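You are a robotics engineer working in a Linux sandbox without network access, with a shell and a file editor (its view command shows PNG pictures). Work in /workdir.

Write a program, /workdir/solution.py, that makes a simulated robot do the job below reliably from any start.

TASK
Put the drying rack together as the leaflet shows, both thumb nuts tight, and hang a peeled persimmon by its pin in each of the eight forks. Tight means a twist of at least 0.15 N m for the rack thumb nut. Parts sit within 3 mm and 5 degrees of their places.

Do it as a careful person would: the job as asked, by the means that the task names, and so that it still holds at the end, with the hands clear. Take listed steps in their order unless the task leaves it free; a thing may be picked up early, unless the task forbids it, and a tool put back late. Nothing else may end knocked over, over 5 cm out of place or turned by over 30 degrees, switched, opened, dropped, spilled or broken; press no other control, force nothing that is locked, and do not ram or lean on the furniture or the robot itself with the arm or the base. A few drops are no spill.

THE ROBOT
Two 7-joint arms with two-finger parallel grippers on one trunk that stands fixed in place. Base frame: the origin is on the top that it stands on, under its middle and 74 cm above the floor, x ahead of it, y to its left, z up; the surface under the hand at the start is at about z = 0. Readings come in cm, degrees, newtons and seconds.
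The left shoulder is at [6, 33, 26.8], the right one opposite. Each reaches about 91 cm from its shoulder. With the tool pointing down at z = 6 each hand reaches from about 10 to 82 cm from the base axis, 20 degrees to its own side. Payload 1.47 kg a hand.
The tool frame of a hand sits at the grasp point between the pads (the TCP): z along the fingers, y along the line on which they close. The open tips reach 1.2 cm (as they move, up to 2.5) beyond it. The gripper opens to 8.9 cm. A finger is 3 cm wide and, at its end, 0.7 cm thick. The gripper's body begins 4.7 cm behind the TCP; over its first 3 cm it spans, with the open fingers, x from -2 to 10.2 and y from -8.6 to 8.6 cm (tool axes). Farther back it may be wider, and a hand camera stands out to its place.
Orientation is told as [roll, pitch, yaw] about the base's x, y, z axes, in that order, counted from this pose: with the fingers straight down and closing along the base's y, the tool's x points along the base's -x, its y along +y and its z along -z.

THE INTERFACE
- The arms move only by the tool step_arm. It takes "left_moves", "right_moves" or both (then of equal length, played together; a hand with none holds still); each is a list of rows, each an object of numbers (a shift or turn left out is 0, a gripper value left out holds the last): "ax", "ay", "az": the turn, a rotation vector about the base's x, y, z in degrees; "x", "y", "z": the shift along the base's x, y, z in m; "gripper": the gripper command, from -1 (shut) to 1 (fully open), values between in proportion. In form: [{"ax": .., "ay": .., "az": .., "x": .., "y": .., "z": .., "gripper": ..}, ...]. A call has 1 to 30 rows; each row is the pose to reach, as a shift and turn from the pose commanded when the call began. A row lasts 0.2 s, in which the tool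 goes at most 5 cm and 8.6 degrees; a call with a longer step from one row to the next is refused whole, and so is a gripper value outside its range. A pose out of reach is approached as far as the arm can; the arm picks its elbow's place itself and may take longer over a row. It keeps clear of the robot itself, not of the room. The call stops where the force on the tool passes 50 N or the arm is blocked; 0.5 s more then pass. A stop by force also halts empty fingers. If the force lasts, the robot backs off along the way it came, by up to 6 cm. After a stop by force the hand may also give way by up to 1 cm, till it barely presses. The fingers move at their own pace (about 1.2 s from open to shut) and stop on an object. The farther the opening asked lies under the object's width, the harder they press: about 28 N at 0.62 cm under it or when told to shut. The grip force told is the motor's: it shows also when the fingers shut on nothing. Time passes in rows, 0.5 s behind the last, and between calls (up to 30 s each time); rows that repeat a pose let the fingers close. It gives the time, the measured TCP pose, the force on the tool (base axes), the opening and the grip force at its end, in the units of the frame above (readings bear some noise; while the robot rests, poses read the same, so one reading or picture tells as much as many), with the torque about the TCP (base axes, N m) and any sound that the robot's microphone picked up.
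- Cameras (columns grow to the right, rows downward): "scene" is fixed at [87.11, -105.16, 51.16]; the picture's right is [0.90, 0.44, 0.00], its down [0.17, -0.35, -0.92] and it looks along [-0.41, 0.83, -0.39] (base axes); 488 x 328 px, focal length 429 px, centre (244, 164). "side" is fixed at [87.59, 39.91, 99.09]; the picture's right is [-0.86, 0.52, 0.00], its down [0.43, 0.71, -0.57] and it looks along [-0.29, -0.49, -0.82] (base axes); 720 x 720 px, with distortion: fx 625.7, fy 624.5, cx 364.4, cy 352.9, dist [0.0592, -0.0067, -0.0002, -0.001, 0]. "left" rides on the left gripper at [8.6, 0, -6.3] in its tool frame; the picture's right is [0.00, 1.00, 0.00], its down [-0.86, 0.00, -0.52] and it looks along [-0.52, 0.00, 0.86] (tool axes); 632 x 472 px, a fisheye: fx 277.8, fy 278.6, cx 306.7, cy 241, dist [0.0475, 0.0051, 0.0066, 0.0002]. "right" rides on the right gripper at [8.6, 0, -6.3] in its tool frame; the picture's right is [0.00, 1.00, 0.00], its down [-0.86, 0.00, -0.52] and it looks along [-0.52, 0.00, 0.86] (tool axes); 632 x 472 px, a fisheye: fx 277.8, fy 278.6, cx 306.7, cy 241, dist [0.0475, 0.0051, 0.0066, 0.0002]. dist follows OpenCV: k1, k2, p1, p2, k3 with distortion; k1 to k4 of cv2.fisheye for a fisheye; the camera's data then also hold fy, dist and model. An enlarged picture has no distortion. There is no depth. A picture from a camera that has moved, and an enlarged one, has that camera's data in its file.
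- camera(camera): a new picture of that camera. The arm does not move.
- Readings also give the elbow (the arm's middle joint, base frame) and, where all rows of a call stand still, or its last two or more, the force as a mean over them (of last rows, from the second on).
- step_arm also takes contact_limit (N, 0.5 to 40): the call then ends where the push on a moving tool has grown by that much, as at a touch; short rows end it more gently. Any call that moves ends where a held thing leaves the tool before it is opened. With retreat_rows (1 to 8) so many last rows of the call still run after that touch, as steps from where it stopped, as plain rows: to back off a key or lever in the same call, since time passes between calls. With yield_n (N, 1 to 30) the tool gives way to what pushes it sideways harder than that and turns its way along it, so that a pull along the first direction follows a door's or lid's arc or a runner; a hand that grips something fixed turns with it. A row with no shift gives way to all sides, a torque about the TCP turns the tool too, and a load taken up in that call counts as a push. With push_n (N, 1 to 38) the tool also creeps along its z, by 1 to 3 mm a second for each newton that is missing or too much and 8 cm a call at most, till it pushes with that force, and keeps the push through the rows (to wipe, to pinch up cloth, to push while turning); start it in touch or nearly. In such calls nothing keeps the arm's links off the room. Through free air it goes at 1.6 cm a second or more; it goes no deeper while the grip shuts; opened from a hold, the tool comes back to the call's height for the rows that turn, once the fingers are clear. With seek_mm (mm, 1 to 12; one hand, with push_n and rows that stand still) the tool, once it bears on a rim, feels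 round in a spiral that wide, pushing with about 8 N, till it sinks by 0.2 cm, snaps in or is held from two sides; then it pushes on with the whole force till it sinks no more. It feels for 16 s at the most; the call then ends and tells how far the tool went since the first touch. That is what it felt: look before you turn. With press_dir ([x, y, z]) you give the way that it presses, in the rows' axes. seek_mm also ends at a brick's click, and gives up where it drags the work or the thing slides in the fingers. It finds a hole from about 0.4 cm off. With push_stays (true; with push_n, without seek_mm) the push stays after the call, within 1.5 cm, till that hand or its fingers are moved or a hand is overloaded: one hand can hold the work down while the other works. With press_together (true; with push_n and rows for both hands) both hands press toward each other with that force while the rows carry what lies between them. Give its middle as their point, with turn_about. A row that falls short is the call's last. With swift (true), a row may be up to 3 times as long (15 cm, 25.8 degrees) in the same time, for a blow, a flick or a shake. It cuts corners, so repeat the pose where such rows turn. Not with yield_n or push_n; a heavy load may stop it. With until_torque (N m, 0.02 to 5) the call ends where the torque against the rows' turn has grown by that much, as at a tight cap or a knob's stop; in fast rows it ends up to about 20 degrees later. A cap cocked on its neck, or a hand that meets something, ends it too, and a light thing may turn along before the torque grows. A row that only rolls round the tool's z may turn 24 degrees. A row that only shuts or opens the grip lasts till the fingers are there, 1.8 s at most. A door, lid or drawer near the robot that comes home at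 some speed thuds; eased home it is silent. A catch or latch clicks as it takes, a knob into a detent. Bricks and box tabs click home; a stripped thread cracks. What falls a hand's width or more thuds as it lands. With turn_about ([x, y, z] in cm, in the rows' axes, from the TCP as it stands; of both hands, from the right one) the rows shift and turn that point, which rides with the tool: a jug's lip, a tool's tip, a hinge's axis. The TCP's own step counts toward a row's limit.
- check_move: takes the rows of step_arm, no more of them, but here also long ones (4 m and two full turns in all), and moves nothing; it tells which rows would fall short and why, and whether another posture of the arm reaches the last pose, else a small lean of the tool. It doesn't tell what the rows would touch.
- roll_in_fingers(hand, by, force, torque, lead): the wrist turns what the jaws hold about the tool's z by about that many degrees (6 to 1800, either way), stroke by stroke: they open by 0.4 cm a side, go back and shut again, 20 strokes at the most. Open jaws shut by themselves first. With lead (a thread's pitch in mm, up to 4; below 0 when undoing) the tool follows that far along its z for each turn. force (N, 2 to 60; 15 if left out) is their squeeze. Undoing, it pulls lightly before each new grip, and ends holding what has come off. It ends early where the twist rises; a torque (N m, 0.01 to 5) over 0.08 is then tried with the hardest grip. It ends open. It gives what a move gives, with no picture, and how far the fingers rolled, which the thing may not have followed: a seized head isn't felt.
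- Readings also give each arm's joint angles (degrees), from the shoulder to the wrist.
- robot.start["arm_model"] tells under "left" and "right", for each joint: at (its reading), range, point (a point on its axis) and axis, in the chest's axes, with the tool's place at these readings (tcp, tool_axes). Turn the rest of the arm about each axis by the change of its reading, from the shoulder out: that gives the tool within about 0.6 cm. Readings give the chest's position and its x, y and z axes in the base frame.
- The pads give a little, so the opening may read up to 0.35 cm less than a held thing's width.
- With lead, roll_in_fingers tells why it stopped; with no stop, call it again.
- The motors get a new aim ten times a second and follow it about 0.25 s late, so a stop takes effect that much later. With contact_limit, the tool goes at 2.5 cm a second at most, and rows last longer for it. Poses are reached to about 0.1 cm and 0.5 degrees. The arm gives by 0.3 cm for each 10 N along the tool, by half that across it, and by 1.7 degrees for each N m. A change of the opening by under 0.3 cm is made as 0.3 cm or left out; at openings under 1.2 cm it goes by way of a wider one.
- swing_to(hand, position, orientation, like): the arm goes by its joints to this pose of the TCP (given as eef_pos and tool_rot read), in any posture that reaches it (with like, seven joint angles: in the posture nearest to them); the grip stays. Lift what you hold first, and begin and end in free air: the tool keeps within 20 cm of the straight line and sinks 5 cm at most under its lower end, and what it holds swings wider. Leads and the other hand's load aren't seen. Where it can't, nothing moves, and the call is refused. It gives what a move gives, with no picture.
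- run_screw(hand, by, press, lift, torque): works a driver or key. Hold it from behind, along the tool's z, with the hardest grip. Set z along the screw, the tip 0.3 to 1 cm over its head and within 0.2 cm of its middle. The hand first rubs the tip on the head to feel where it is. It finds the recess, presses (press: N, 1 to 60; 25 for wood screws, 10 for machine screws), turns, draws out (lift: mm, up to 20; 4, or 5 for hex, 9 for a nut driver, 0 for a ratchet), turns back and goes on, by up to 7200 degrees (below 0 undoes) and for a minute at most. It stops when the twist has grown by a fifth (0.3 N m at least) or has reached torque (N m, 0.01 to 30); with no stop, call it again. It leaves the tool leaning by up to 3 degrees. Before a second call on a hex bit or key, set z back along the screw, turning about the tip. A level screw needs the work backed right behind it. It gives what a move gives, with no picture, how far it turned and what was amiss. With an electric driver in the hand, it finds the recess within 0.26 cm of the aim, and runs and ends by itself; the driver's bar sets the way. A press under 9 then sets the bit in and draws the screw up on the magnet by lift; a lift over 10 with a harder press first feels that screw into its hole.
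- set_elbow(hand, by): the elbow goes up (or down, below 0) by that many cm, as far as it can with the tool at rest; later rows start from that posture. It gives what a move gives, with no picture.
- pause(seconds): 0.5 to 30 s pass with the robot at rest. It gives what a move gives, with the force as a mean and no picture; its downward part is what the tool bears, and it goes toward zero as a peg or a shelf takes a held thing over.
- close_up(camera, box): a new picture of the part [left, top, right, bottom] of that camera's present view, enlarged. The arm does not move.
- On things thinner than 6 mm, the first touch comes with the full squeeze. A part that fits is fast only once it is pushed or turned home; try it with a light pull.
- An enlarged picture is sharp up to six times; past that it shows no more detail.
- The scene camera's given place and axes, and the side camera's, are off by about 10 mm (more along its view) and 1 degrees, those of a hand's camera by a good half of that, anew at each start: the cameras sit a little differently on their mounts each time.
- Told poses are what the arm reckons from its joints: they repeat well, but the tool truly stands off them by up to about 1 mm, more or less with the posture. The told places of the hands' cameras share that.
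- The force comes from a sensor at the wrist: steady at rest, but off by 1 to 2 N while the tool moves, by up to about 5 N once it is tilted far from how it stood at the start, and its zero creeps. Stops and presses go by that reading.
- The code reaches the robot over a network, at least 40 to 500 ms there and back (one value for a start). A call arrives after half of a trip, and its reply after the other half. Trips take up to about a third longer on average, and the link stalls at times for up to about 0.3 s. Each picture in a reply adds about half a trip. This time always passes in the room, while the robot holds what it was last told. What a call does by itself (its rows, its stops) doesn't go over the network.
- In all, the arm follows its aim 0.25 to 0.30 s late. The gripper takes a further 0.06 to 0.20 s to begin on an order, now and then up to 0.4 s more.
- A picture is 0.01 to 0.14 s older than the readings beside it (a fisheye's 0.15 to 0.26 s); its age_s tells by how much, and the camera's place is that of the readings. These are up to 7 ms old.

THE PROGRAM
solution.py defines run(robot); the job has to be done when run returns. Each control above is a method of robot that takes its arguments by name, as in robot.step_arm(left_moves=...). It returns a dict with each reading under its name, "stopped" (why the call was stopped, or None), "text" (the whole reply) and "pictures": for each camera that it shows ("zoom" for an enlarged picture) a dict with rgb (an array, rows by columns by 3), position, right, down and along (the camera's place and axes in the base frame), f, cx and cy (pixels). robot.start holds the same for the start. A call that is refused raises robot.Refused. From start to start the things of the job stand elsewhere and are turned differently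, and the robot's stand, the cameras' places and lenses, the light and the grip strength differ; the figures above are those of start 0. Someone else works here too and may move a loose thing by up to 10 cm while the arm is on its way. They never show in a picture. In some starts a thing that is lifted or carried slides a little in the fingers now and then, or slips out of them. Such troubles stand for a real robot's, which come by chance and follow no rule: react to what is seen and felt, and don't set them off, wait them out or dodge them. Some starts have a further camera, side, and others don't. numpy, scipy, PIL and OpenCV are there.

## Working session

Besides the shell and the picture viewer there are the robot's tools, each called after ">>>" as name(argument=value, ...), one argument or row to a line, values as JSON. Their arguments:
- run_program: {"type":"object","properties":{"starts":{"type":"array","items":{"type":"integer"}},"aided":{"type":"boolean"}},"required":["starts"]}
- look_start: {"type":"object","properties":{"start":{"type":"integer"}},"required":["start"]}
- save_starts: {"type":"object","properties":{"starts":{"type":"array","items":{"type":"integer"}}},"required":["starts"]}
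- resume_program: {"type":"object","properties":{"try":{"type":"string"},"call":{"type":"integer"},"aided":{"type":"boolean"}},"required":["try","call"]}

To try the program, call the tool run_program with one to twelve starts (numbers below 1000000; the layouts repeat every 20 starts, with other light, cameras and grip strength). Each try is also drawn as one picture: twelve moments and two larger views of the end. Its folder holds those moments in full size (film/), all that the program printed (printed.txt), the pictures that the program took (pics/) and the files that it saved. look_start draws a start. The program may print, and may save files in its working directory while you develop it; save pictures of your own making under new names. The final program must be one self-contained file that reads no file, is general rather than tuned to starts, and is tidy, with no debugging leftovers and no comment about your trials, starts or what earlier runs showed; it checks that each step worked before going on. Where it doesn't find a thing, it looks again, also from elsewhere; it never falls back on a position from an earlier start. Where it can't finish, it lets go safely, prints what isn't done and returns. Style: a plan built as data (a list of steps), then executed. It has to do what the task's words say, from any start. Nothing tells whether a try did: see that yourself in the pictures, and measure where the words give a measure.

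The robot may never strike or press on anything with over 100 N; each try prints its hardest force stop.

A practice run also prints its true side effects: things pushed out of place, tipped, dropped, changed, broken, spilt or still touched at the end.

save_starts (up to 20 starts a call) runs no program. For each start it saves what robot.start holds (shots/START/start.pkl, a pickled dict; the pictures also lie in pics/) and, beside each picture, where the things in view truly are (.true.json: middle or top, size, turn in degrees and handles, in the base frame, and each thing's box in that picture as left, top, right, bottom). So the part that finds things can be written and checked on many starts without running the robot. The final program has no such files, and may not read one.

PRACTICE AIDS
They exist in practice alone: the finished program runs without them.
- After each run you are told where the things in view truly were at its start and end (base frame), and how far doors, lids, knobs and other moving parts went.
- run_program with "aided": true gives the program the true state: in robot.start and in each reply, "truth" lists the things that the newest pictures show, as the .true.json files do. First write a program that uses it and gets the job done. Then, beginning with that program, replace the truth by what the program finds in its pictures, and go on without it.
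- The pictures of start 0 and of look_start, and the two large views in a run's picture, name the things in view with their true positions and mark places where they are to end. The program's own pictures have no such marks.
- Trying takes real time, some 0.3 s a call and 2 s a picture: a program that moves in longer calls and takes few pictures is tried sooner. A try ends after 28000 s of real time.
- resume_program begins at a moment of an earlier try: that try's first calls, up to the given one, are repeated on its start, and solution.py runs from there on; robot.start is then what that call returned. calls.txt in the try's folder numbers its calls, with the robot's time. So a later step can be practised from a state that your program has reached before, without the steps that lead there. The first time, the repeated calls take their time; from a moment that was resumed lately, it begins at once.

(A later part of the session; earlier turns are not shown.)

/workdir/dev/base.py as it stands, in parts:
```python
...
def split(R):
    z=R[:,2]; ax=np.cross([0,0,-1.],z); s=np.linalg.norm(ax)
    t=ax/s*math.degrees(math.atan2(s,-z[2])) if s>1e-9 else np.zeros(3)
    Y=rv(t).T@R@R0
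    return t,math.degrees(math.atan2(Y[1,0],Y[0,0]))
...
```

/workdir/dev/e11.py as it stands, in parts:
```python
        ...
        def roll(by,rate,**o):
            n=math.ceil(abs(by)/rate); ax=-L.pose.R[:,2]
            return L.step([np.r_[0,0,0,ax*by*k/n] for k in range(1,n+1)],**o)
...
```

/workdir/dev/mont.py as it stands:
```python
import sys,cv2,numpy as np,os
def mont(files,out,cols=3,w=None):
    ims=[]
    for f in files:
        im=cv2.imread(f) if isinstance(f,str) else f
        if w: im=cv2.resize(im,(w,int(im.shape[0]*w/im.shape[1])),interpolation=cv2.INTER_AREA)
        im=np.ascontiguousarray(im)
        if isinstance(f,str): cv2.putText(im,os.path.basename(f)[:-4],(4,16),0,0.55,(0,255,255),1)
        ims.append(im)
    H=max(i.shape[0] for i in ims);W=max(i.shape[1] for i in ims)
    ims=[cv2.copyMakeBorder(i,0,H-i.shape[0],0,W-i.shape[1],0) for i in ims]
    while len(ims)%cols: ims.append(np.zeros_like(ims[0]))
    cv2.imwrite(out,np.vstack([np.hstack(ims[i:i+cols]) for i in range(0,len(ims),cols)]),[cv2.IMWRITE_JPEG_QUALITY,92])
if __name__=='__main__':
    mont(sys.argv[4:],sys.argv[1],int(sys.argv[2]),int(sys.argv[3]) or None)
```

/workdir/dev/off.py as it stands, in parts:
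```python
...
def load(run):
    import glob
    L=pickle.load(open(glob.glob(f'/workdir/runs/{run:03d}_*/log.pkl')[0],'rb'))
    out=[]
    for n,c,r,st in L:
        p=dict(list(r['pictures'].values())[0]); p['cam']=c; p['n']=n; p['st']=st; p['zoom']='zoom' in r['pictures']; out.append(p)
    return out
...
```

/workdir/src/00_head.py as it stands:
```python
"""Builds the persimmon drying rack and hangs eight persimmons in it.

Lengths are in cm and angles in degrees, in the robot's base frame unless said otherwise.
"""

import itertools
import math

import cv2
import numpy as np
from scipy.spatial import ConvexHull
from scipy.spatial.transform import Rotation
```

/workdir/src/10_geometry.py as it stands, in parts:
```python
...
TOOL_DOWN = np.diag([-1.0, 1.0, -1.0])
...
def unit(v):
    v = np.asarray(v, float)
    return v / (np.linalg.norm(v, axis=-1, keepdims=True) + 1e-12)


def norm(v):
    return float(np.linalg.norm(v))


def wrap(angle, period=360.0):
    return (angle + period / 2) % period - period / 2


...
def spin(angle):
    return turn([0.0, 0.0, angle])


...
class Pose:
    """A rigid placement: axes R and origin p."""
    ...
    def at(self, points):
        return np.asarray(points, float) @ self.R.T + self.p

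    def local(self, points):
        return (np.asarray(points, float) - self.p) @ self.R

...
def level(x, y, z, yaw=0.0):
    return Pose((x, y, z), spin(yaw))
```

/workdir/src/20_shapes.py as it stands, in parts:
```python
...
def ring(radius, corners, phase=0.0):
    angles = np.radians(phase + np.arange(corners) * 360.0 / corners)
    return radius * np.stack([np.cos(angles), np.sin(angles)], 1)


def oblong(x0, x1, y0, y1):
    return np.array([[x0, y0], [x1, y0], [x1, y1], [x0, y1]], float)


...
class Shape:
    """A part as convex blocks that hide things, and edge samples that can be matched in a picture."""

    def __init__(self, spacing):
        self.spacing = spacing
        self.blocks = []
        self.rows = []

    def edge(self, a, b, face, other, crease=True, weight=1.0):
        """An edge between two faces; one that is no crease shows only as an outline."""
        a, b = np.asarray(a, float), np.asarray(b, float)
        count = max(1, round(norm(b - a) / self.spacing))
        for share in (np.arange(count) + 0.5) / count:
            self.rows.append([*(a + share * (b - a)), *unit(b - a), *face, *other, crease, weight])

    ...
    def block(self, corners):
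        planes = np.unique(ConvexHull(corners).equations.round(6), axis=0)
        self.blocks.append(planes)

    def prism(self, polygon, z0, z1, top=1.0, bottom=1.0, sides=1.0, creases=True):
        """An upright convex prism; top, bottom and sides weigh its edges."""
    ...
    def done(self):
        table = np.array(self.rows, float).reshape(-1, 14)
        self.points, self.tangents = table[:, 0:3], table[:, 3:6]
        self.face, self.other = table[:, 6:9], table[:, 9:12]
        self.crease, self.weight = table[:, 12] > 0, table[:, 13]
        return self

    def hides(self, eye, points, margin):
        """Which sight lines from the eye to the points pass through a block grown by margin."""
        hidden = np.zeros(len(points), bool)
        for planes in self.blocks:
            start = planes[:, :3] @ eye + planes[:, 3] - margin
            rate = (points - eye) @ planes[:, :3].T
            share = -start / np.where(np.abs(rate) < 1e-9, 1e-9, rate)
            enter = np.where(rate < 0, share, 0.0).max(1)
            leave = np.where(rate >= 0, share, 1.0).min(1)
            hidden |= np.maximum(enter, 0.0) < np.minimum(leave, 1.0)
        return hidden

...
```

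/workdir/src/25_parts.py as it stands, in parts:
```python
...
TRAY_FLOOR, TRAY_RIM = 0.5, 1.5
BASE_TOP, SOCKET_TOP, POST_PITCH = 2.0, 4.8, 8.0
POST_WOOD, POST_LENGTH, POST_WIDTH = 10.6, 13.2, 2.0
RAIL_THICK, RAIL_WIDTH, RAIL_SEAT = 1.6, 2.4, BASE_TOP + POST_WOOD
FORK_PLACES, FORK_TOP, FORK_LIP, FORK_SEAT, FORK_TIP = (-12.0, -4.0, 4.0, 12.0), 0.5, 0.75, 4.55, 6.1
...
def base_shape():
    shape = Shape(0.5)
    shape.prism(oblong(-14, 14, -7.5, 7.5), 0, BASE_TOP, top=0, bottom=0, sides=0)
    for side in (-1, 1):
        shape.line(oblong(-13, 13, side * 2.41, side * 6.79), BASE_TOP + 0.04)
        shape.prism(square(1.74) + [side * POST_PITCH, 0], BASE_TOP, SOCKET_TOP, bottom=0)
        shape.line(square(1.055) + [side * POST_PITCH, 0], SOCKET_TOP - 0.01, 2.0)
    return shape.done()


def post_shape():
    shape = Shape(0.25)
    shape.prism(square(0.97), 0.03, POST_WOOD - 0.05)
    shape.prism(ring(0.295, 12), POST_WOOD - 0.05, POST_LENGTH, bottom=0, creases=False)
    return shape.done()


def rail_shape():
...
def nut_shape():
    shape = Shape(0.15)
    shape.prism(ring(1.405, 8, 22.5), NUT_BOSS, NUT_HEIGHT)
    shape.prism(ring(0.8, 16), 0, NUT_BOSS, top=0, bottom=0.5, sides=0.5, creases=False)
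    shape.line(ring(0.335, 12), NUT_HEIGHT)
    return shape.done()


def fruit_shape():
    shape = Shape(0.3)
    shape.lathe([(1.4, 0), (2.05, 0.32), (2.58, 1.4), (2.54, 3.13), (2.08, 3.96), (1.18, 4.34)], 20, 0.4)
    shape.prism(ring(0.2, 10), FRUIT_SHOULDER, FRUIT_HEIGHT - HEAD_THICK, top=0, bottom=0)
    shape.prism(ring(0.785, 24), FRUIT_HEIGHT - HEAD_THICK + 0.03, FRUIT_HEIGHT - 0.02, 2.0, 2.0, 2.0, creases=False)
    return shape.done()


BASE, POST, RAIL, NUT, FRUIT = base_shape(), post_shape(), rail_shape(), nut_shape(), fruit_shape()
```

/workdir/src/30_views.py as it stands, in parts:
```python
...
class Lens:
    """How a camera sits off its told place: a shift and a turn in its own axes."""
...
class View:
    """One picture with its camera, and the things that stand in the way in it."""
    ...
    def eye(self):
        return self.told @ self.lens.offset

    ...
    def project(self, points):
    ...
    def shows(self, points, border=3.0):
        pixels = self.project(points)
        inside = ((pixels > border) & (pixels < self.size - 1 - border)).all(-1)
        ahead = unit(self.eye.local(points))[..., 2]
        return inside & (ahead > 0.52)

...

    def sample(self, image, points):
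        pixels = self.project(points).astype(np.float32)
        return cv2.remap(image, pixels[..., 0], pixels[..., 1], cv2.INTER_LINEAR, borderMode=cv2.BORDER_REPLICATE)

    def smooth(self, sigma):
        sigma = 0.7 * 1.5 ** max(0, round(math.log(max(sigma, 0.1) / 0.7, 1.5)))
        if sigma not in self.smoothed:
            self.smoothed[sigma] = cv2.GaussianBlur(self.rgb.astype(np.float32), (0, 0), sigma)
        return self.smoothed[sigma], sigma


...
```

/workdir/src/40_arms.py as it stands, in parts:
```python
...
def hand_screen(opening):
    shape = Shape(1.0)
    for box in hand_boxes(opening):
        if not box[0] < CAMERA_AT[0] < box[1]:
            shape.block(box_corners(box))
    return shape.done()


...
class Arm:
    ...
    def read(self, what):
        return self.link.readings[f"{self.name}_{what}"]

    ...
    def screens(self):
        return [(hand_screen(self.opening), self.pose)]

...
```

View /tmp/v/a.png

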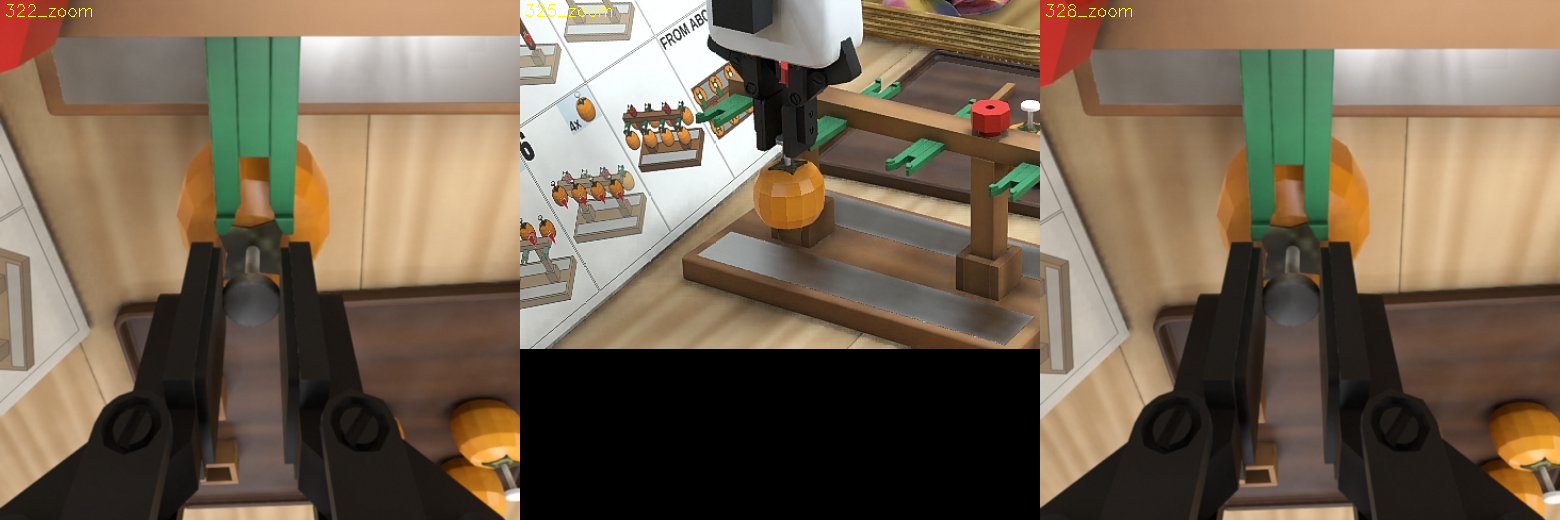

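```bash
cd /workdir; python3 - <<'E'
import pickle
for s in range(20):
    d=pickle.load(open(f'shots/{s}/start.pkl','rb')); print(s,d['left_eef_pos'],d['left_tool_rot'],d['right_eef_pos'],d['right_tool_rot'],d['chest position'],d['left_joint angles'][::2])
print({k:(v if k!='joints' else [(j['range']) for j in v]) for k,v in d['arm_model']['left'].items()})
E
python3 dev/mont.py /tmp/v/a.png 4 400 $(for s in 0 1 3 4 5 6 7 8 9 10 11 12 13 14 16 17; do echo shots/$s/pics/000_left.png; done)
```

```text
0 [38.16, 8.8, 29.92] [0.0, 0.0, 0.0] [32.71, -62.86, 28.95] [0.0, 0.0, 0.1] [-0.0, 0.01, 26.8] [48.1, -9.8, -2.7, -140.7]
1 [45.01, 10.66, 24.61] [0.0, 0.0, 0.0] [44.39, -24.93, 25.78] [0.0, -0.1, 0.1] [0.0, 0.0, 26.79] [26.9, 2.8, 0.3, -150.4]
2 [42.29, 18.83, 26.62] [0.0, 0.0, 0.0] [42.18, -19.22, 31.33] [0.0, -0.1, -0.1] [0.0, -0.01, 26.78] [38.4, -15.2, -4.8, -154.4]
3 [36.62, 13.8, 32.75] [-0.1, 0.0, 0.1] [41.37, -20.53, 31.82] [0.1, 0.0, 0.0] [-0.02, 0.0, 26.8] [61.3, -23.3, -9.8, -138.3]
4 [42.65, 18.11, 26.08] [0.1, 0.0, 0.0] [42.11, -19.05, 29.09] [-0.1, 0.1, 0.3] [0.0, 0.01, 26.8] [38.5, -14.8, -4.4, -154.1]
5 [43.5, 15.87, 24.91] [0.0, 0.0, 0.0] [35.86, -15.71, 31.4] [0.0, 0.0, 0.0] [-0.0, 0.0, 26.8] [39.2, -13.6, -3.1, -152.8]
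6 [38.06, 9.18, 30.32] [0.0, 0.0, 0.0] [43.08, -23.76, 35.2] [0.0, 0.0, 0.0] [-0.01, 0.0, 26.8] [48.5, -10.4, -2.9, -140.8]
7 [37.0, 12.76, 30.24] [0.0, 0.1, 0.0] [38.84, -25.18, 32.68] [0.0, -0.1, 0.1] [0.02, -0.01, 26.81] [60.6, -22.8, -9.0, -138.4]
8 [44.08, 13.87, 26.54] [0.1, 0.0, -0.1] [45.79, -20.77, 25.83] [0.1, 0.0, 0.0] [-0.01, -0.02, 26.8] [40.2, -12.6, -2.3, -151.5]
9 [37.8, 10.51, 33.28] [0.1, 0.0, 0.1] [40.12, -23.2, 31.2] [-0.1, -0.1, -0.1] [0.0, 0.0, 26.81] [43.9, -7.3, -2.3, -142.5]
10 [36.69, 13.64, 33.7] [0.0, 0.0, 0.0] [40.56, -71.33, 28.34] [0.0, 0.0, 0.0] [-0.01, -0.02, 26.8] [61.2, -22.9, -9.5, -138.5]
11 [36.92, 13.06, 31.76] [0.1, -0.1, 0.0] [40.28, -22.85, 32.89] [0.0, -0.1, 0.0] [-0.0, -0.0, 26.79] [61.2, -23.0, -9.4, -138.3]
12 [38.04, 9.11, 30.63] [0.1, 0.0, 0.0] [39.83, -23.61, 33.5] [0.0, 0.0, -0.1] [-0.0, -0.01, 26.82] [48.4, -10.2, -2.9, -140.7]
13 [37.97, 9.48, 34.74] [0.0, 0.0, 0.0] [29.1, -65.74, 33.34] [0.0, -0.1, -0.1] [0.01, -0.01, 26.81] [42.6, -5.3, -1.5, -142.3]
14 [36.51, 14.17, 32.44] [0.0, 0.0, 0.0] [36.03, -15.28, 32.46] [0.0, 0.0, 0.1] [0.01, 0.0, 26.8] [61.4, -23.5, -10.2, -138.3]
15 [43.37, 16.13, 28.78] [0.0, 0.0, 0.1] [40.96, -21.57, 32.32] [0.0, -0.1, 0.0] [-0.0, 0.01, 26.8] [39.7, -13.8, -3.4, -152.7]
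16 [36.19, 14.94, 31.1] [0.0, 0.0, 0.1] [42.16, -19.05, 31.54] [0.0, 0.0, 0.0] [-0.0, 0.01, 26.8] [61.5, -24.3, -11.3, -138.1]
17 [46.18, 3.39, 22.31] [0.0, 0.0, 0.1] [38.57, -25.59, 31.55] [0.0, 0.0, 0.0] [-0.02, -0.0, 26.81] [25.2, 11.7, -1.4, -142.5]
18 [44.4, 12.7, 25.81] [0.0, 0.1, -0.1] [49.54, -28.71, 25.93] [0.0, 0.0, 0.0] [0.01, 0.0, 26.8] [51.2, -22.1, -3.4, -149.5]
19 [44.72, 11.74, 27.82] [0.0, 0.1, 0.0] [32.83, -21.21, 35.31] [0.0, 0.1, 0.1] [-0.0, 0.01, 26.79] [40.9, -11.5, -1.5, -150.0]
{'at': [40.91, -6.93, -11.5, 116.07, -1.45, 70.83, -150.03], 'range': [[-175.0, 175.0], [-116.0, 118.0], [-175.0, 175.0], [-3.0, 181.0], [-175.0, 175.0], [-95.0, 178.0], [-175.0, 175.0]], 'point': [[6.0, 33.0, 0.0], [6.0, 33.0, 0.0], [3.33, 35.31, 29.09], [7.87, 32.76, 29.71], [38.19, 15.5, 25.72], [38.19, 15.5, 25.72], [44.76, 11.71, 16.0]], 'axis': [[0.0, 0.0, -1.0], [0.6549, 0.7557, 0.0], [0.0911, -0.079, -0.9927], [0.4922, 0.8702, -0.0241], [-0.8177, 0.4716, 0.3301], [0.4996, 0.8663, -0.0002], [0.0017, -0.0008, 1.0]], 'slides': [False, False, False, False, False, False, False], 'tcp': [44.74, 11.72, 1.02], 'tool_axes': [[-1.0, 0.0, 0.0017], [0.0, 1.0, 0.0008], [-0.0017, 0.0008, -1.0]]}
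```

View /tmp/v/a.png

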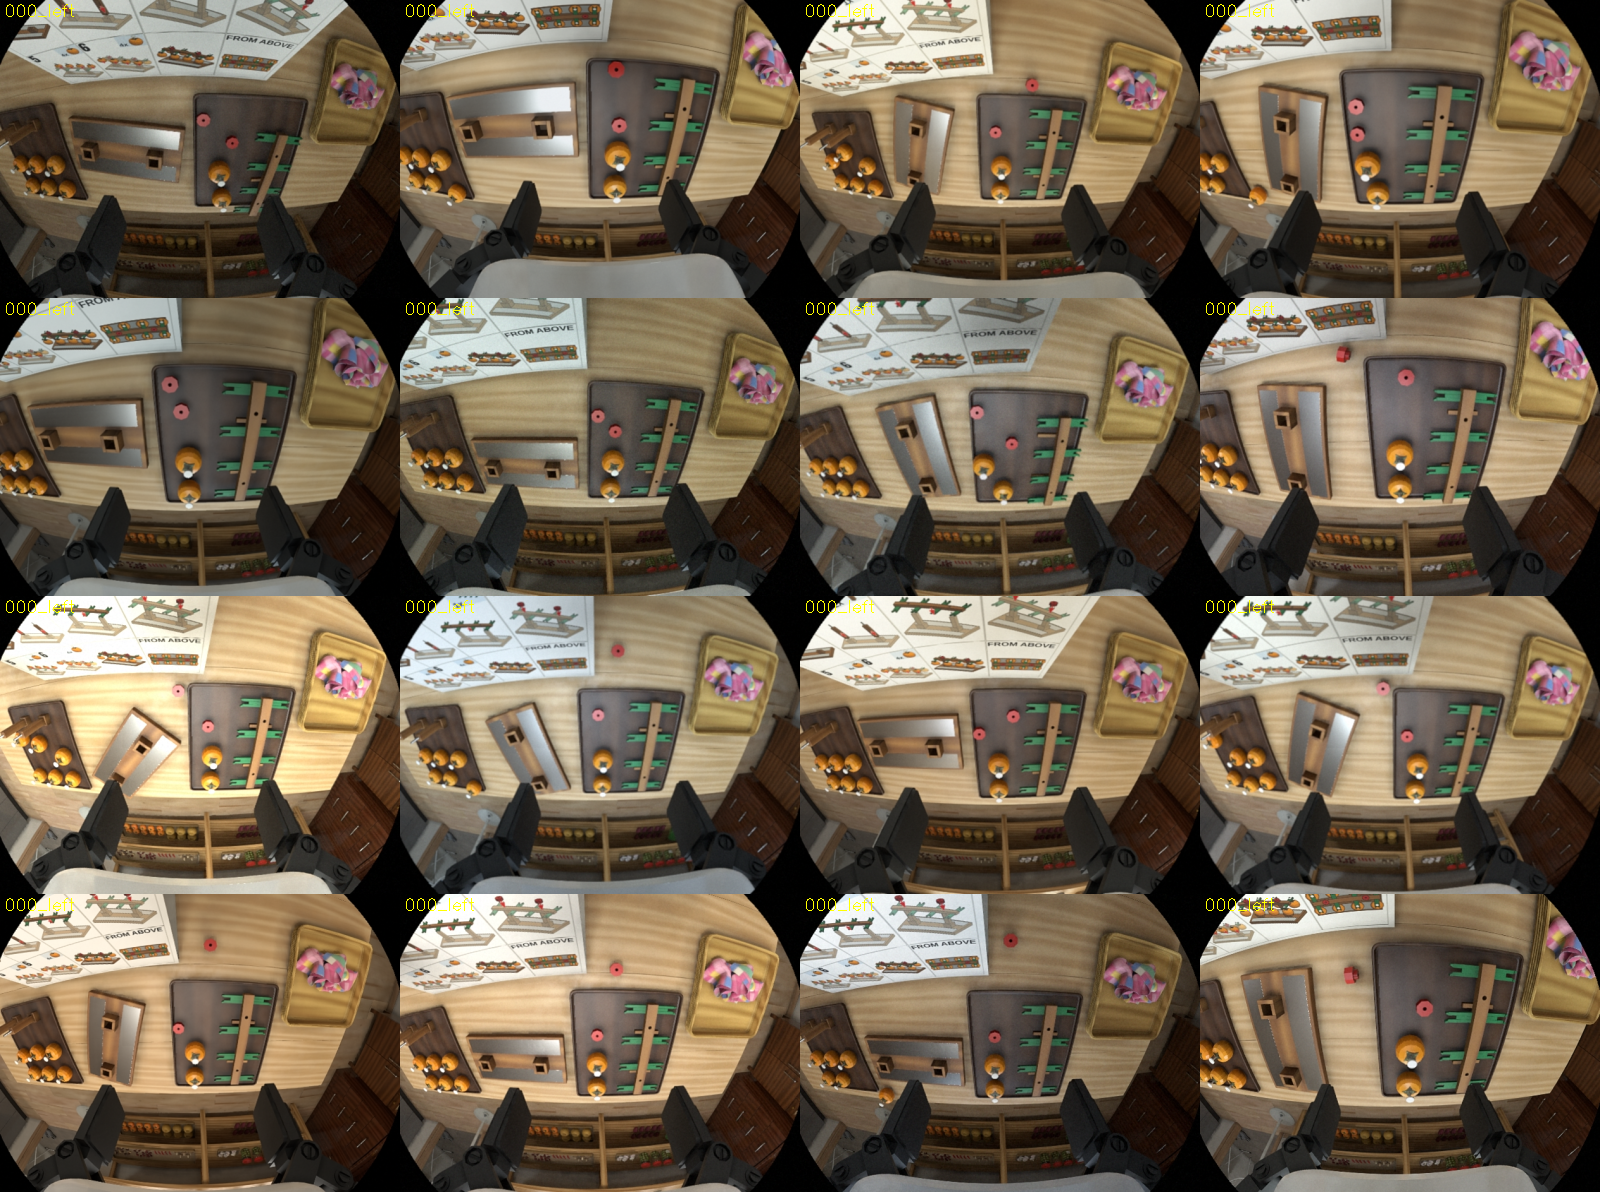

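```bash
cd /workdir; cat > dev/col.py <<'E'
exec(open('/workdir/dev/lib.py').read())
import json
def alltruth(s):
    out=[]
    for f in glob.glob(f'/workdir/shots/{s}/pics/*.true.json'):
        d=json.load(open(f))
        for t in (d if isinstance(d,list) else d['things']):
            if not any(t['name']==o['name'] and t['centre']==o['centre'] for o in out): out.append(t)
    return out
rows={}
for s in range(20):
    d=pickle.load(open(f'shots/{s}/start.pkl','rb')); T=alltruth(s)
    for cam in ('left','right'):
        v=View(d['pictures'][cam],Lens()); im=v.smooth(0.7)[0]
        def add(k,P):
            P=np.array(P,float).reshape(-1,3); P=P[v.shows(P)&(v.project(P)[:,1]<290)]
            if len(P): rows.setdefault(k,[]).append(np.r_[s,np.median(v.sample(im,P[None])[0],0)])
        for t in T:
            c=np.array(t['centre']); n=t['name']; p=level(*c[:2],t.get('foot_top_z',[0])[0],t.get('yaw',0))
            if 'peeled' in n: add('orange',[c+[x,y,-1.2] for x,y in ring(1.5,8)])
            if 'nut' in n: add('red',[c+[x,y,0.5] for x,y in ring(0.6,8)])
            if n=='rack post': add('post',[c+[0,0,z] for z in (-3,-2,-1,0,1,2)])
            if n=='fork rail': add('rail',p.at([[x,0,1.6] for x in (-6,-3,0,3,6)])); add('green',p.at([[x,y,.5] for x in FORK_PLACES for y in (-3,3)]))
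            if 'base' in n: add('basewood',p.at([[x,0,2] for x in (-3,0,3)])); add('steel',p.at([[x,5,2] for x in (-3,0,3)])); add('steel',p.at([[x,-5,2] for x in (-3,0,3)]))
            if n=='fork rail tray': add('tray',p.at([[x,y,.5] for x in (-3,0) for y in (-10,0,10)]))
            if 'leaflet' in n: add('leaf',[[c[0]+x,c[1]+y,13-1.5*x] for x in (-3,0,3) for y in range(-18,19,4)])
        add('table',[[x,y,0] for x in (34,35,70,71) for y in range(-50,30,4)])
        add('basket',[[45,48,1],[44,44,1]])
for k,r in rows.items():
    r=np.array(r); c=r[:,1:]+8; u=np.log(c[:,0]/c[:,1]); w=np.log(c[:,1]/c[:,2])
    print(f'{k:9s}',len(r),'R/G',np.percentile(u,[2,10,50,90,98]).round(2),'G/B',np.percentile(w,[2,10,50,90,98]).round(2),'max',np.percentile(r[:,1:].max(1),[2,50,98]).round())
E
python3 dev/col.py
```

```text
basewood  40 R/G [0.17 0.21 0.25 0.3  0.32] G/B [0.22 0.23 0.33 0.38 0.41] max [126. 158. 207.]
steel     76 R/G [-0.06 -0.02  0.01  0.09  0.11] G/B [-0.02 -0.01  0.04  0.12  0.14] max [ 72. 131. 255.]
post      64 R/G [0.23 0.28 0.35 0.41 0.45] G/B [0.33 0.38 0.46 0.55 0.57] max [ 60.  87. 125.]
rail      37 R/G [0.18 0.22 0.26 0.31 0.34] G/B [0.27 0.3  0.37 0.47 0.53] max [ 66. 152. 207.]
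green     37 R/G [-0.73 -0.71 -0.55 -0.08  0.25] G/B [0.27 0.32 0.36 0.44 0.46] max [ 81. 115. 161.]
orange    249 R/G [0.25 0.37 0.46 0.53 0.58] G/B [0.71 0.82 1.04 1.31 1.46] max [ 87. 165. 250.]
red       74 R/G [0.31 0.46 0.73 1.17 1.23] G/B [-0.04 -0.01  0.07  0.21  0.3 ] max [ 64. 164. 247.]
leaf      32 R/G [-0.09 -0.06 -0.    0.04  0.06] G/B [-0.03 -0.01  0.04  0.08  0.1 ] max [141. 219. 254.]
tray      34 R/G [0.01 0.07 0.17 0.27 0.38] G/B [0.04 0.05 0.11 0.24 0.47] max [ 57.  83. 118.]
table     40 R/G [0.04 0.09 0.13 0.18 0.2 ] G/B [0.15 0.21 0.26 0.3  0.32] max [121. 168. 220.]
basket    23 R/G [0.15 0.18 0.22 0.27 0.3 ] G/B [0.47 0.5  0.54 0.61 0.62] max [ 87. 136. 178.]
```

```bash
cd /workdir; python3 - <<'E'
exec(open('/workdir/dev/col.py').read().split('rows={}')[0])
for s in range(20):
    T=alltruth(s)
    f=lambda n:[(t['centre'][0],t['centre'][1],t.get('yaw'))+((t['tilt'],) if t.get('tilt') else ()) for t in T if t['name']==n or (n[0]=='*' and n[1:] in t['name'])]
    print(s,'B',f('*base'),'L',f('*leaflet'),'T',f('*tray'),'R',f('fork rail'),[t['centre'][2] for t in T if t['name']=='fork rail'],'N',[n[:2]+n[3:] for n in f('*nut')])
print({(t['name'],tuple(t.get('size',()))) for s in range(20) for t in alltruth(s) if 'cloth' not in t['name']})
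E
```

```text
0 B [(49.8, -7.7, 82.0)] L [(23.7, 2.9, 89.0)] T [(52.8, 22.0, 91.0)] R [(58.3, 27.8, -5.0)] [2.3] N [(47.3, 17.4), (42.1, 11.0)]
1 B [(48.2, -6.8, 90.0)] L [] T [(52.5, 22.0, 90.0), (54.3, -37.0, 85.0)] R [(52.5, 27.0, -180.0)] [2.3] N [(48.5, 15.0), (38.4, 14.0)]
2 B [(51.8, -4.5, 176.0)] L [(24.2, -6.5, 92.0)] T [(52.1, 22.4, 91.0)] R [(52.0, 27.4, -179.0)] [2.3] N [(47.7, 14.1), (39.6, 12.3)]
3 B [(51.4, -7.2, 164.0)] L [(23.6, -8.8, 93.0)] T [(54.5, -34.2, 86.0)] R [(52.5, 27.0, -180.0)] [2.3] N [(45.2, 13.4), (34.1, 21.1)]
4 B [(52.8, -4.4, -15.0)] L [(23.9, -2.9, 90.0)] T [(52.5, 22.0, 90.0)] R [(52.5, 27.0, -180.0)] [2.3] N [(48.4, 11.7), (43.0, 11.9)]
5 B [(49.1, -7.5, 87.0)] L [(24.8, -6.8, 90.0)] T [(52.5, 22.0, 90.0)] R [(52.5, 27.0, -180.0)] [2.3] N [(44.6, 13.9), (39.8, 12.2)]
6 B [(55.7, -8.6, 89.0)] L [(23.8, -13.1, 90.0)] T [(51.8, 20.7, 89.0)] R [(51.9, 25.7, 179.0)] [2.3] N [(46.2, 13.8), (42.7, 10.1)]
7 B [(51.0, -5.5, -174.0)] L [(23.5, -1.6, 93.0)] T [(51.8, 20.5, 89.0)] R [(54.4, 28.2, 1.0)] [2.3] N [(47.5, 16.7), (40.1, 9.2, 7)]
8 B [(53.7, -7.8, -9.0)] L [(24.0, -8.0, 90.0)] T [(52.5, 22.0, 90.0)] R [(55.3, 26.9, 179.0)] [2.3] N [(40.2, 16.1), (35.9, 6.0, 90)]
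9 B [(57.2, -7.6, -41.0)] L [(23.6, -7.9, 87.0)] T [(53.9, -38.0, 89.0)] R [(52.5, 27.0, -180.0)] [2.3] N [(46.5, 13.7), (38.1, 7.0)]
10 B [(54.6, -5.1, 14.0)] L [(24.0, -8.0, 90.0)] T [(52.5, 22.0, 90.0)] R [(52.5, 27.0, -180.0)] [2.3] N [(42.4, 13.8), (28.2, 17.9)]
11 B [(49.6, -9.1, 90.0)] L [(24.9, 1.7, 91.0)] T [(52.5, 20.9, 91.0)] R [(52.4, 25.9, -179.0)] [2.3] N [(46.6, 9.5, 6), (42.4, 17.0)]
12 B [(52.0, -10.7, 156.0)] L [(24.0, -8.0, 90.0)] T [(52.5, 22.0, 90.0)] R [(52.5, 27.0, -180.0)] [2.3] N [(47.0, 12.2), (36.4, 7.1)]
13 B [(52.8, -13.3, 161.0)] L [(23.7, -14.5, 92.0)] T [(52.7, 17.1, 89.0)] R [(52.8, 22.1, 179.0)] [2.3] N [(48.0, 6.1), (28.8, 13.6)]
14 B [(54.6, -7.2, 89.0)] L [(23.9, -8.4, 91.0)] T [(52.5, 22.0, 90.0)] R [(52.5, 27.0, -180.0)] [2.3] N [(47.0, 15.0), (32.1, 18.9)]
15 B [(54.0, -8.3, 91.0)] L [(24.0, -8.0, 90.0)] T [(52.8, 22.1, 93.0)] R [(52.5, 27.1, -177.0)] [2.3] N [(45.9, 10.8), (40.5, 10.5)]
16 B [(54.8, -7.0, 87.0)] L [(23.8, -7.2, 90.0)] T [(52.5, 22.0, 90.0)] R [(52.5, 27.0, -180.0)] [2.3] N [(47.0, 15.0), (26.4, 18.1)]
17 B [(52.6, -19.2, -4.0)] L [(24.0, -18.0, 90.0)] T [(51.8, 12.8, 91.0)] R [(51.8, 17.8, -179.0)] [2.3] N [(46.3, 7.9), (40.8, -3.6, 90)]
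18 B [(53.8, -6.1, 21.0)] L [] T [(53.0, -38.1, 88.0), (52.6, 22.3, 89.0)] R [(58.5, 27.1, 177.0)] [2.3] N [(45.7, 14.8), (38.8, 14.6)]
19 B [(55.5, -8.3, -80.0)] L [(24.3, -11.7, 90.0)] T [(53.0, 22.5, 92.0)] R [(52.9, 27.5, -178.0)] [2.3] N [(48.2, 11.7), (34.1, 22.0)]
{('rack thumb nut', (2.8, 2.8, 1.9)), ('rack post', (2.0, 2.0, 13.2)), ('fork rail tray', (26.0, 32.0, 1.5)), ('drying rack base', (28.0, 15.0, 4.8)), ('fork rail', (27.0, 12.2, 1.6)), ('drying rack leaflet', (42.0, 19.3, 26.5)), ('persimmon tray', (26.0, 32.0, 2.5)), ('peeled persimmon', (5.3, 5.3, 6.5))}
```

```bash
cd /workdir; python3 - <<'E'
s=open('src/20_shapes.py').read()
s=s.replace('''    """A part as convex blocks that hide things, and edge samples that can be matched in a picture."""

    def __init__(self, spacing):
        self.spacing = spacing
        self.blocks = []
''','''    """A thing as convex blocks, as edge samples to match in pictures, and as a cloud to keep clear of."""

    def __init__(self, spacing, grain=0.6):
        self.spacing, self.grain = spacing, grain
        self.blocks = []
        self.hulls = []
''')
s=s.replace('''        planes = np.unique(ConvexHull(corners).equations.round(6), axis=0)
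        self.blocks.append(planes)
''','''        hull = ConvexHull(corners)
        self.blocks.append(np.unique(hull.equations.round(6), axis=0))
        self.hulls.append(hull)
''')
s=s.replace('''    def hides(self''','''    @functools.cached_property
    def skins(self):
        """For each block, points spread over its surface."""
        skins = []
        for hull in self.hulls:
            points = [hull.points]
            for triangle in hull.points[hull.simplices]:
                count = math.ceil(1.4 * np.linalg.norm(triangle - np.roll(triangle, 1, 0), axis=1).max() / self.grain)
                shares = np.array([(i, j, count - i - j) for i in range(count + 1) for j in range(count + 1 - i)])
                points.append(shares @ triangle / count)
            points = np.vstack(points)
            skins.append(points[np.unique(np.round(points / self.grain), axis=0, return_index=True)[1]])
        return skins

    @functools.cached_property
    def cloud(self):
        return np.vstack(self.skins)

    def hides(self''')
open('src/20_shapes.py','w').write(s)
s=open('src/00_head.py').read().replace('import itertools','import functools\nimport itertools').replace('import math\n','import math\nfrom dataclasses import dataclass, field\n').replace('from scipy.spatial import ConvexHull','from scipy.optimize import linear_sum_assignment\nfrom scipy.spatial import ConvexHull')
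open('src/00_head.py','w').write(s)
s=open('src/25_parts.py').read()
s=s.replace('10.6, 13.2','10.5, 13.2').replace('POST_WOOD - 0.05','POST_WOOD')
s=s.replace("    shape = Shape(0.5)\n","    shape = Shape(0.5, 0.8)\n")
s=s.replace('''BASE, POST, RAIL, NUT, FRUIT = base_shape(), post_shape(), rail_shape(), nut_shape(), fruit_shape()
''','''def tray_shape():
    shape = Shape(0.7, 0.7)
    shape.prism(oblong(-15, 15, -12, 12), 0, TRAY_FLOOR, top=0, bottom=0, sides=0)
    for side in (-1, 1):
        shape.prism(oblong(-15, 15, 12.3, 13) * side, 0, TRAY_RIM, sides=0, creases=False)
        shape.prism(oblong(15.3, 16, -12, 12) * side, 0, TRAY_RIM, sides=0, creases=False)
    return shape.done()


def leaflet_shape():
    shape = Shape(1.0, 1.3)
    shape.block([(x, y, z) for x in (-21, 21) for y, z in ((-9.65, 0), (9.65, 0), (9.65, 26.5), (8.0, 26.5))])
    return shape.done()


BASE, POST, RAIL, NUT, FRUIT = base_shape(), post_shape(), rail_shape(), nut_shape(), fruit_shape()
TRAY, LEAFLET = tray_shape(), leaflet_shape()
''')
open('src/25_parts.py','w').write(s)
E
cat > src/35_overhead.py <<'E'
# ------------------------------------------------------ finding things by colour

AREA, CELL = (16.0, 78.0, -70.0, 48.0), 0.4


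def ramp(value, low, high):
    return np.clip((value - low) / (high - low), 0.0, 1.0)


def colour_layers(view):
    """Soft colour classes from ratios of the channels, which exposure leaves alone."""
    logs = np.log(view.smooth(0.7)[0] + 8.0)
    red, yellow = logs[..., 0] - logs[..., 1], logs[..., 1] - logs[..., 2]
    warmth = red + yellow
    return {
        "orange": ramp(yellow, 0.55, 0.75) * ramp(red, 0.12, 0.28),
        "red": ramp(red - yellow, 0.15, 0.35) * ramp(yellow, -0.2, -0.08),
        "green": ramp(-red, 0.1, 0.35) * ramp(yellow, 0.0, 0.15),
        "wood": ramp(warmth, 0.42, 0.7) * ramp(-yellow, -0.85, -0.65) * ramp(yellow - 0.5 * red, 0.0, 0.12),
        "warm": np.clip(warmth, -0.1, 0.7),
        "light": logs.mean(-1),
    }


@dataclass
class Pattern:
    """Patches (colour layer, height, outlines, weight) whose weighted means add up where a thing lies."""

    patches: list
    yaws: range
    least: float
    apart: float


class Overhead:
    """Pictures laid over each other on level grids, one for each colour layer and height."""

    def __init__(self, views):
        self.views = views
        self.layers = [colour_layers(view) for view in views]
        self.open = [view.uncovered() for view in views]
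        self.grid = np.stack(np.meshgrid(np.arange(*AREA[:2], CELL), np.arange(*AREA[2:], CELL), indexing="ij"), -1)
        self.slices = {}

    def sights(self, points):
        """For each view: where the points lie in its picture, and how well it sees them."""
        for view, uncovered in zip(self.views, self.open):
            pixels = view.project(points).astype(np.float32)
            steep = np.clip(unit(view.eye.p - points)[..., 2], 0.0, 1.0)
            yield pixels, cv2.remap(uncovered, pixels, None, cv2.INTER_LINEAR) * steep ** 3 * (steep > 0.5)

    def sees(self, points):
        return bool((sum(weight for _, weight in self.sights(points[None])) > 0.25).all())

    def slice(self, layer, z):
        if z not in self.slices:
            self.slices[z] = list(self.sights(np.dstack([self.grid, np.full(self.grid.shape[:2], z)])))
        total = sum(weight for _, weight in self.slices[z])
        summed = sum(weight * cv2.remap(layers[layer], pixels, None, cv2.INTER_LINEAR)
                     for layers, (pixels, weight) in zip(self.layers, self.slices[z]))
        return np.float32(summed / np.maximum(total, 1e-3)), np.float32(total > 0.02)

    def mean_under(self, image, seen, outlines, yaw):
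        """The mean of the image under the turned outlines, and the share of them that is seen."""
        corners = [outline @ spin(yaw)[:2, :2].T / CELL for outline in outlines]
        half = math.ceil(max(np.abs(c).max() for c in corners)) + 1
        fine = np.zeros((3 * (2 * half + 1),) * 2, np.uint8)
        cv2.fillPoly(fine, [np.int32(np.rint(3 * (c[:, ::-1] + half) + 1)) for c in corners], 255)
        kernel = cv2.resize(np.float32(fine), (2 * half + 1,) * 2, interpolation=cv2.INTER_AREA)
        total, share = (cv2.filter2D(a, -1, kernel / kernel.sum(), borderType=cv2.BORDER_CONSTANT) for a in (image * seen, seen))
        return total / np.maximum(share, 1e-3), share

    def find(self, pattern, most):
        """The best matches as (score, x, y, yaw)."""
        slices = [self.slice(layer, z) for layer, z, _, _ in pattern.patches]
        scores = []
        for yaw in pattern.yaws:
            means, shares = zip(*(self.mean_under(*pair, patch[2], yaw) for pair, patch in zip(slices, pattern.patches)))
            score = sum(patch[3] * mean for patch, mean in zip(pattern.patches, means))
            scores.append(score * ramp(np.min(shares, 0), 0.25, 0.6))
        best, which = np.max(scores, 0), np.argmax(scores, 0)
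        found = []
        while len(found) < most and best.max() > pattern.least:
            cell = np.unravel_index(best.argmax(), best.shape)
            found.append((float(best[cell]), *self.grid[cell], pattern.yaws[which[cell]]))
            best[np.linalg.norm(self.grid - self.grid[cell], axis=-1) < pattern.apart] = 0.0
        return found


def disc(radius):
    return [ring(radius, 16)]


def band(inner, outer):
    return [ring(outer, 16), ring(inner, 16)]


def frame(x, y, width):
    return [oblong(-x - width, x + width, -y - width, y + width), oblong(-x, x, -y, y)]


def mirrored(x0, x1, y0, y1):
    return [oblong(x0, x1, y0, y1), oblong(-x1, -x0, -y1, -y0)]


BASE_PATTERN = Pattern([("warm", 2.0, mirrored(-12.6, 12.6, 2.9, 6.4), -1.0),
                        ("warm", 2.0, [oblong(-13.6, 13.6, -2.0, 2.0)], 0.5),
                        ("warm", 2.0, frame(13.2, 7.0, 1.0), 0.5)], range(0, 180, 3), 0.2, 12.0)
TRAY_PATTERN = Pattern([("light", 1.0, frame(14.4, 11.4, 1.4), -1.0),
                        ("light", 1.0, frame(16.3, 13.3, 1.4), 1.0)], range(0, 180, 3), 0.3, 20.0)
LEAFLET_PATTERN = Pattern([("warm", 1.0, [oblong(-20.5, 20.5, -8.7, -7.5)], -0.5),
                           ("warm", 0.0, [oblong(-20.5, 20.5, -11.5, -10.0)], 0.5),
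                           ("warm", 5.0, [oblong(19, 20.7, -8, -4), oblong(-20.7, -19, -8, -4)], -0.5),
                           ("warm", 5.0, [oblong(21.5, 23.2, -8, -4), oblong(-23.2, -21.5, -8, -4)], 0.5)],
                          range(30, 150, 3), 0.12, 20.0)
RAIL_PATTERN = Pattern([("green", 1.6, [o + [x, 0] for x in FORK_PLACES for o in mirrored(-0.9, 0.9, 1.6, 5.6)], 1.0),
                        ("green", 1.6, [oblong(x - 2.4, x + 2.4, -6, 6) for x in (-8, 0, 8)], -1.0)], range(0, 180, 3), 0.3, 12.0)
STANDING_POST_PATTERN = Pattern([patch for z in (3.0, 5.0, 7.5, 10.0) for patch in
                                 (("wood", z, disc(0.8), 0.25), ("wood", z, band(1.7, 2.6), -0.25))], range(1), 0.15, 3.0)
LYING_POST_PATTERN = Pattern([("wood", 1.6, [oblong(-5, 5, -0.8, 0.8)], 1.0),
                              ("wood", 1.6, frame(5.8, 1.5, 0.8), -1.0)], range(0, 180, 6), 0.25, 4.0)
NUT_PATTERN = Pattern([("red", 1.6, disc(1.2), 1.0), ("red", 1.6, band(2.0, 3.0), -1.0)], range(1), 0.3, 2.4)
FRUIT_PATTERN = Pattern([("orange", 2.6, band(1.0, 2.4), 1.0), ("orange", 2.6, band(3.1, 3.9), -0.6)], range(1), 0.35, 4.4)


E
python3 - <<'E'
s=open('/workdir/src/30_views.py').read()
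s=s.replace('''    def sample(self''','''    def uncovered(self):
        """1 where the picture shows the room and none of its screens, else 0."""
        mask = np.uint8(cv2.blur(self.rgb.max(-1), (5, 5)) > 12)
        mask[[0, 1, -2, -1]] = mask[:, [0, 1, -2, -1]] = 0
        for shape, pose in self.screens:
            for skin in shape.skins:
                points = pose.at(skin)
                pixels = self.project(points[unit(self.eye.local(points))[:, 2] > 0.2])
                if len(pixels) > 2:
                    cv2.fillConvexPoly(mask, cv2.convexHull(np.int32(np.rint(pixels))), 0)
        return np.float32(cv2.erode(mask, np.ones((5, 5), np.uint8)))

    def sample(self''')
open('/workdir/src/30_views.py','w').write(s)
E
cat > dev/det.py <<'E'
exec(open('/workdir/dev/col.py').read().split('rows={}')[0])
import time
def toolpose(d,c): return Pose(d[c+'_eef_pos'],Rotation.from_euler('xyz',d[c+'_tool_rot'],degrees=True).as_matrix()@TOOL_DOWN)
def report(tag,found,T,period):
    out=[]; hit=0
    for sc,x,y,yaw in found:
        t=min(T,key=lambda t:math.hypot(t['centre'][0]-x,t['centre'][1]-y),default=None); e=math.hypot(t['centre'][0]-x,t['centre'][1]-y) if t else 99
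        if e<2: hit+=1; out.append((sc,e,abs(wrap(yaw-t['yaw']-(90 if tag=='T' else 0),period)) if period else 0))
    miss=[f'{sc:.2f}@{x:.0f},{y:.0f}' for sc,x,y,yaw in found if not any(math.hypot(t['centre'][0]-x,t['centre'][1]-y)<2 for t in T)]
    o=np.array(out or [(0,0,0)])
    return f"{tag}{hit}/{len(T)} {o[:,0].min():.2f} e{o[:,1].max():.1f}"+(f" a{o[:,2].max():.0f}" if period else '')+(' FP '+' '.join(miss[:2]) if miss else '')
def evaluate(s,views,T):
    t0=time.time(); o=Overhead(views); g=lambda n:[t for t in T if t['name']==n or (n[0]=='*' and n[1:] in t['name'])]
    lf=o.find(LEAFLET_PATTERN,1); r=[report('L',lf,g('*leaflet'),360)]
    if lf:
        for v in views: v.screens.append((LEAFLET,level(lf[0][1],lf[0][2],0,lf[0][3])))
        o=Overhead(views)
    for tag,p,n,name,per in (('B',BASE_PATTERN,2,'*base',180),('T',TRAY_PATTERN,3,'*tray',180),('R',RAIL_PATTERN,2,'fork rail',180),('P',STANDING_POST_PATTERN,4,'rack post',0),('N',NUT_PATTERN,4,'*nut',0),('F',FRUIT_PATTERN,10,'*peeled',0)):
        r.append(report(tag,o.find(p,n),g(name),per))
    print(s,' | '.join(r),f'{time.time()-t0:.1f}s'); return o
if __name__=='__main__':
  for s in range(0,20,2):
    d=pickle.load(open(f'/workdir/shots/{s}/start.pkl','rb'))
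    evaluate(s,[View(d['pictures'][c],Lens(),[(hand_screen(8.9),toolpose(d,c))]) for c in ('left','right')],alltruth(s))
E
python3 dev/det.py
```

```text
0 L0/1 0.00 e0.0 a0 FP 0.31@42,6 | B1/1 0.28 e1.0 a2 FP 0.22@54,15 | T0/1 0.00 e0.0 a0 FP 0.40@54,-38 0.36@57,12 | R0/1 0.00 e0.0 a0 FP 0.43@58,21 0.37@74,19 | P2/2 0.46 e1.1 FP 0.49@39,-45 0.46@40,-35 | N0/2 0.00 e0.0 FP 0.69@28,43 0.54@30,46 | F8/8 0.68 e0.7 FP 0.54@56,-42 2.6s
2 L1/1 0.30 e1.1 a1 | B1/1 0.41 e0.8 a1 FP 0.29@40,-3 | T1/1 0.66 e0.8 a1 FP 0.56@54,-38 | R1/1 0.83 e1.3 a1 FP 0.56@69,28 | P2/2 0.61 e0.7 FP 0.40@43,-45 0.38@40,-39 | N2/2 0.94 e0.8 FP 0.57@29,43 0.48@30,45 | F8/8 0.68 e0.7 2.4s
4 L1/1 0.31 e0.1 a0 | B1/1 0.29 e0.9 a3 | T1/1 0.54 e0.5 a0 FP 0.67@55,-38 | R1/1 0.72 e0.4 a0 FP 0.50@69,27 | P2/2 0.59 e1.5 FP 0.45@42,-39 0.36@45,-44 | N2/2 0.70 e0.5 FP 0.68@28,43 0.61@29,45 | F8/8 0.62 e1.6 2.5s
6 L1/1 0.32 e0.6 a3 | B1/1 0.39 e0.2 a1 FP 0.22@52,26 | T1/1 0.57 e0.4 a1 FP 0.66@52,-38 0.35@73,-38 | R1/1 0.75 e0.4 a2 FP 0.53@68,25 | P2/2 0.52 e1.4 FP 0.32@26,45 0.29@26,41 | N2/2 0.87 e0.3 FP 0.66@28,43 0.53@29,46 | F8/8 0.64 e0.7 2.5s
8 L1/1 0.29 e0.9 a3 | B1/1 0.39 e0.2 a0 FP 0.26@42,-7 | T1/1 0.38 e0.6 a3 FP 0.63@53,-38 0.38@72,27 | R1/1 0.78 e1.1 a1 FP 0.63@72,28 | P2/2 0.63 e1.8 FP 0.35@41,-37 0.35@43,-43 | N2/2 0.71 e1.2 FP 0.40@26,43 0.30@31,42 | F8/8 0.65 e1.8 2.5s
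10 L0/1 0.00 e0.0 a0 FP 0.30@30,7 | B1/1 0.42 e1.1 a1 FP 0.22@66,-2 | T1/1 0.45 e0.9 a0 FP 0.51@53,-38 | R0/1 0.00 e0.0 a0 FP 0.39@68,28 | P2/2 0.47 e1.7 FP 0.48@41,-44 0.42@41,-36 | N0/2 0.00 e0.0 FP 0.41@28,43 | F7/8 0.62 e1.2 FP 0.74@66,-27 0.41@53,-42 2.4s
12 L1/1 0.24 e1.2 a0 | B1/1 0.43 e0.4 a0 FP 0.27@41,-6 | T1/1 0.64 e0.5 a0 FP 0.62@52,-39 | R1/1 0.81 e0.7 a0 FP 0.60@69,28 | P2/2 0.52 e0.6 FP 0.32@25,36 0.29@26,47 | N2/2 0.94 e0.6 FP 0.51@29,42 0.42@30,45 | F8/8 0.68 e0.6 2.4s
14 L1/1 0.24 e0.5 a1 | B1/1 0.41 e0.4 a2 FP 0.25@55,4 | T1/1 0.57 e0.4 a0 FP 0.68@54,-39 0.33@76,-38 | R1/1 0.86 e0.2 a0 FP 0.57@69,27 | P1/2 0.32 e0.5 FP 0.44@42,-33 0.38@42,-42 | N2/2 0.90 e0.5 FP 0.62@28,42 0.57@30,45 | F7/8 0.68 e1.6 2.4s
16 L1/1 0.31 e0.7 a0 | B1/1 0.35 e0.8 a0 FP 0.20@58,28 | T1/1 0.53 e0.9 a0 FP 0.55@54,-39 0.31@75,-40 | R1/1 0.63 e0.8 a0 FP 0.37@68,28 | P2/2 0.54 e0.3 FP 0.36@43,-46 0.35@40,-40 | N2/2 0.83 e0.4 FP 0.64@28,43 0.43@29,45 | F8/8 0.61 e1.0 2.4s
18 L0/0 0.00 e0.0 a0 FP 0.25@63,2 | B1/1 0.40 e0.8 a0 FP 0.24@42,-10 | T2/2 0.57 e0.7 a2 | R1/1 0.89 e0.1 a0 FP 0.45@42,28 | P2/2 0.59 e0.8 FP 0.35@42,-45 0.30@30,-14 | N2/2 0.57 e0.9 FP 0.48@28,42 0.40@29,45 | F6/8 0.64 e0.4 2.3s
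```

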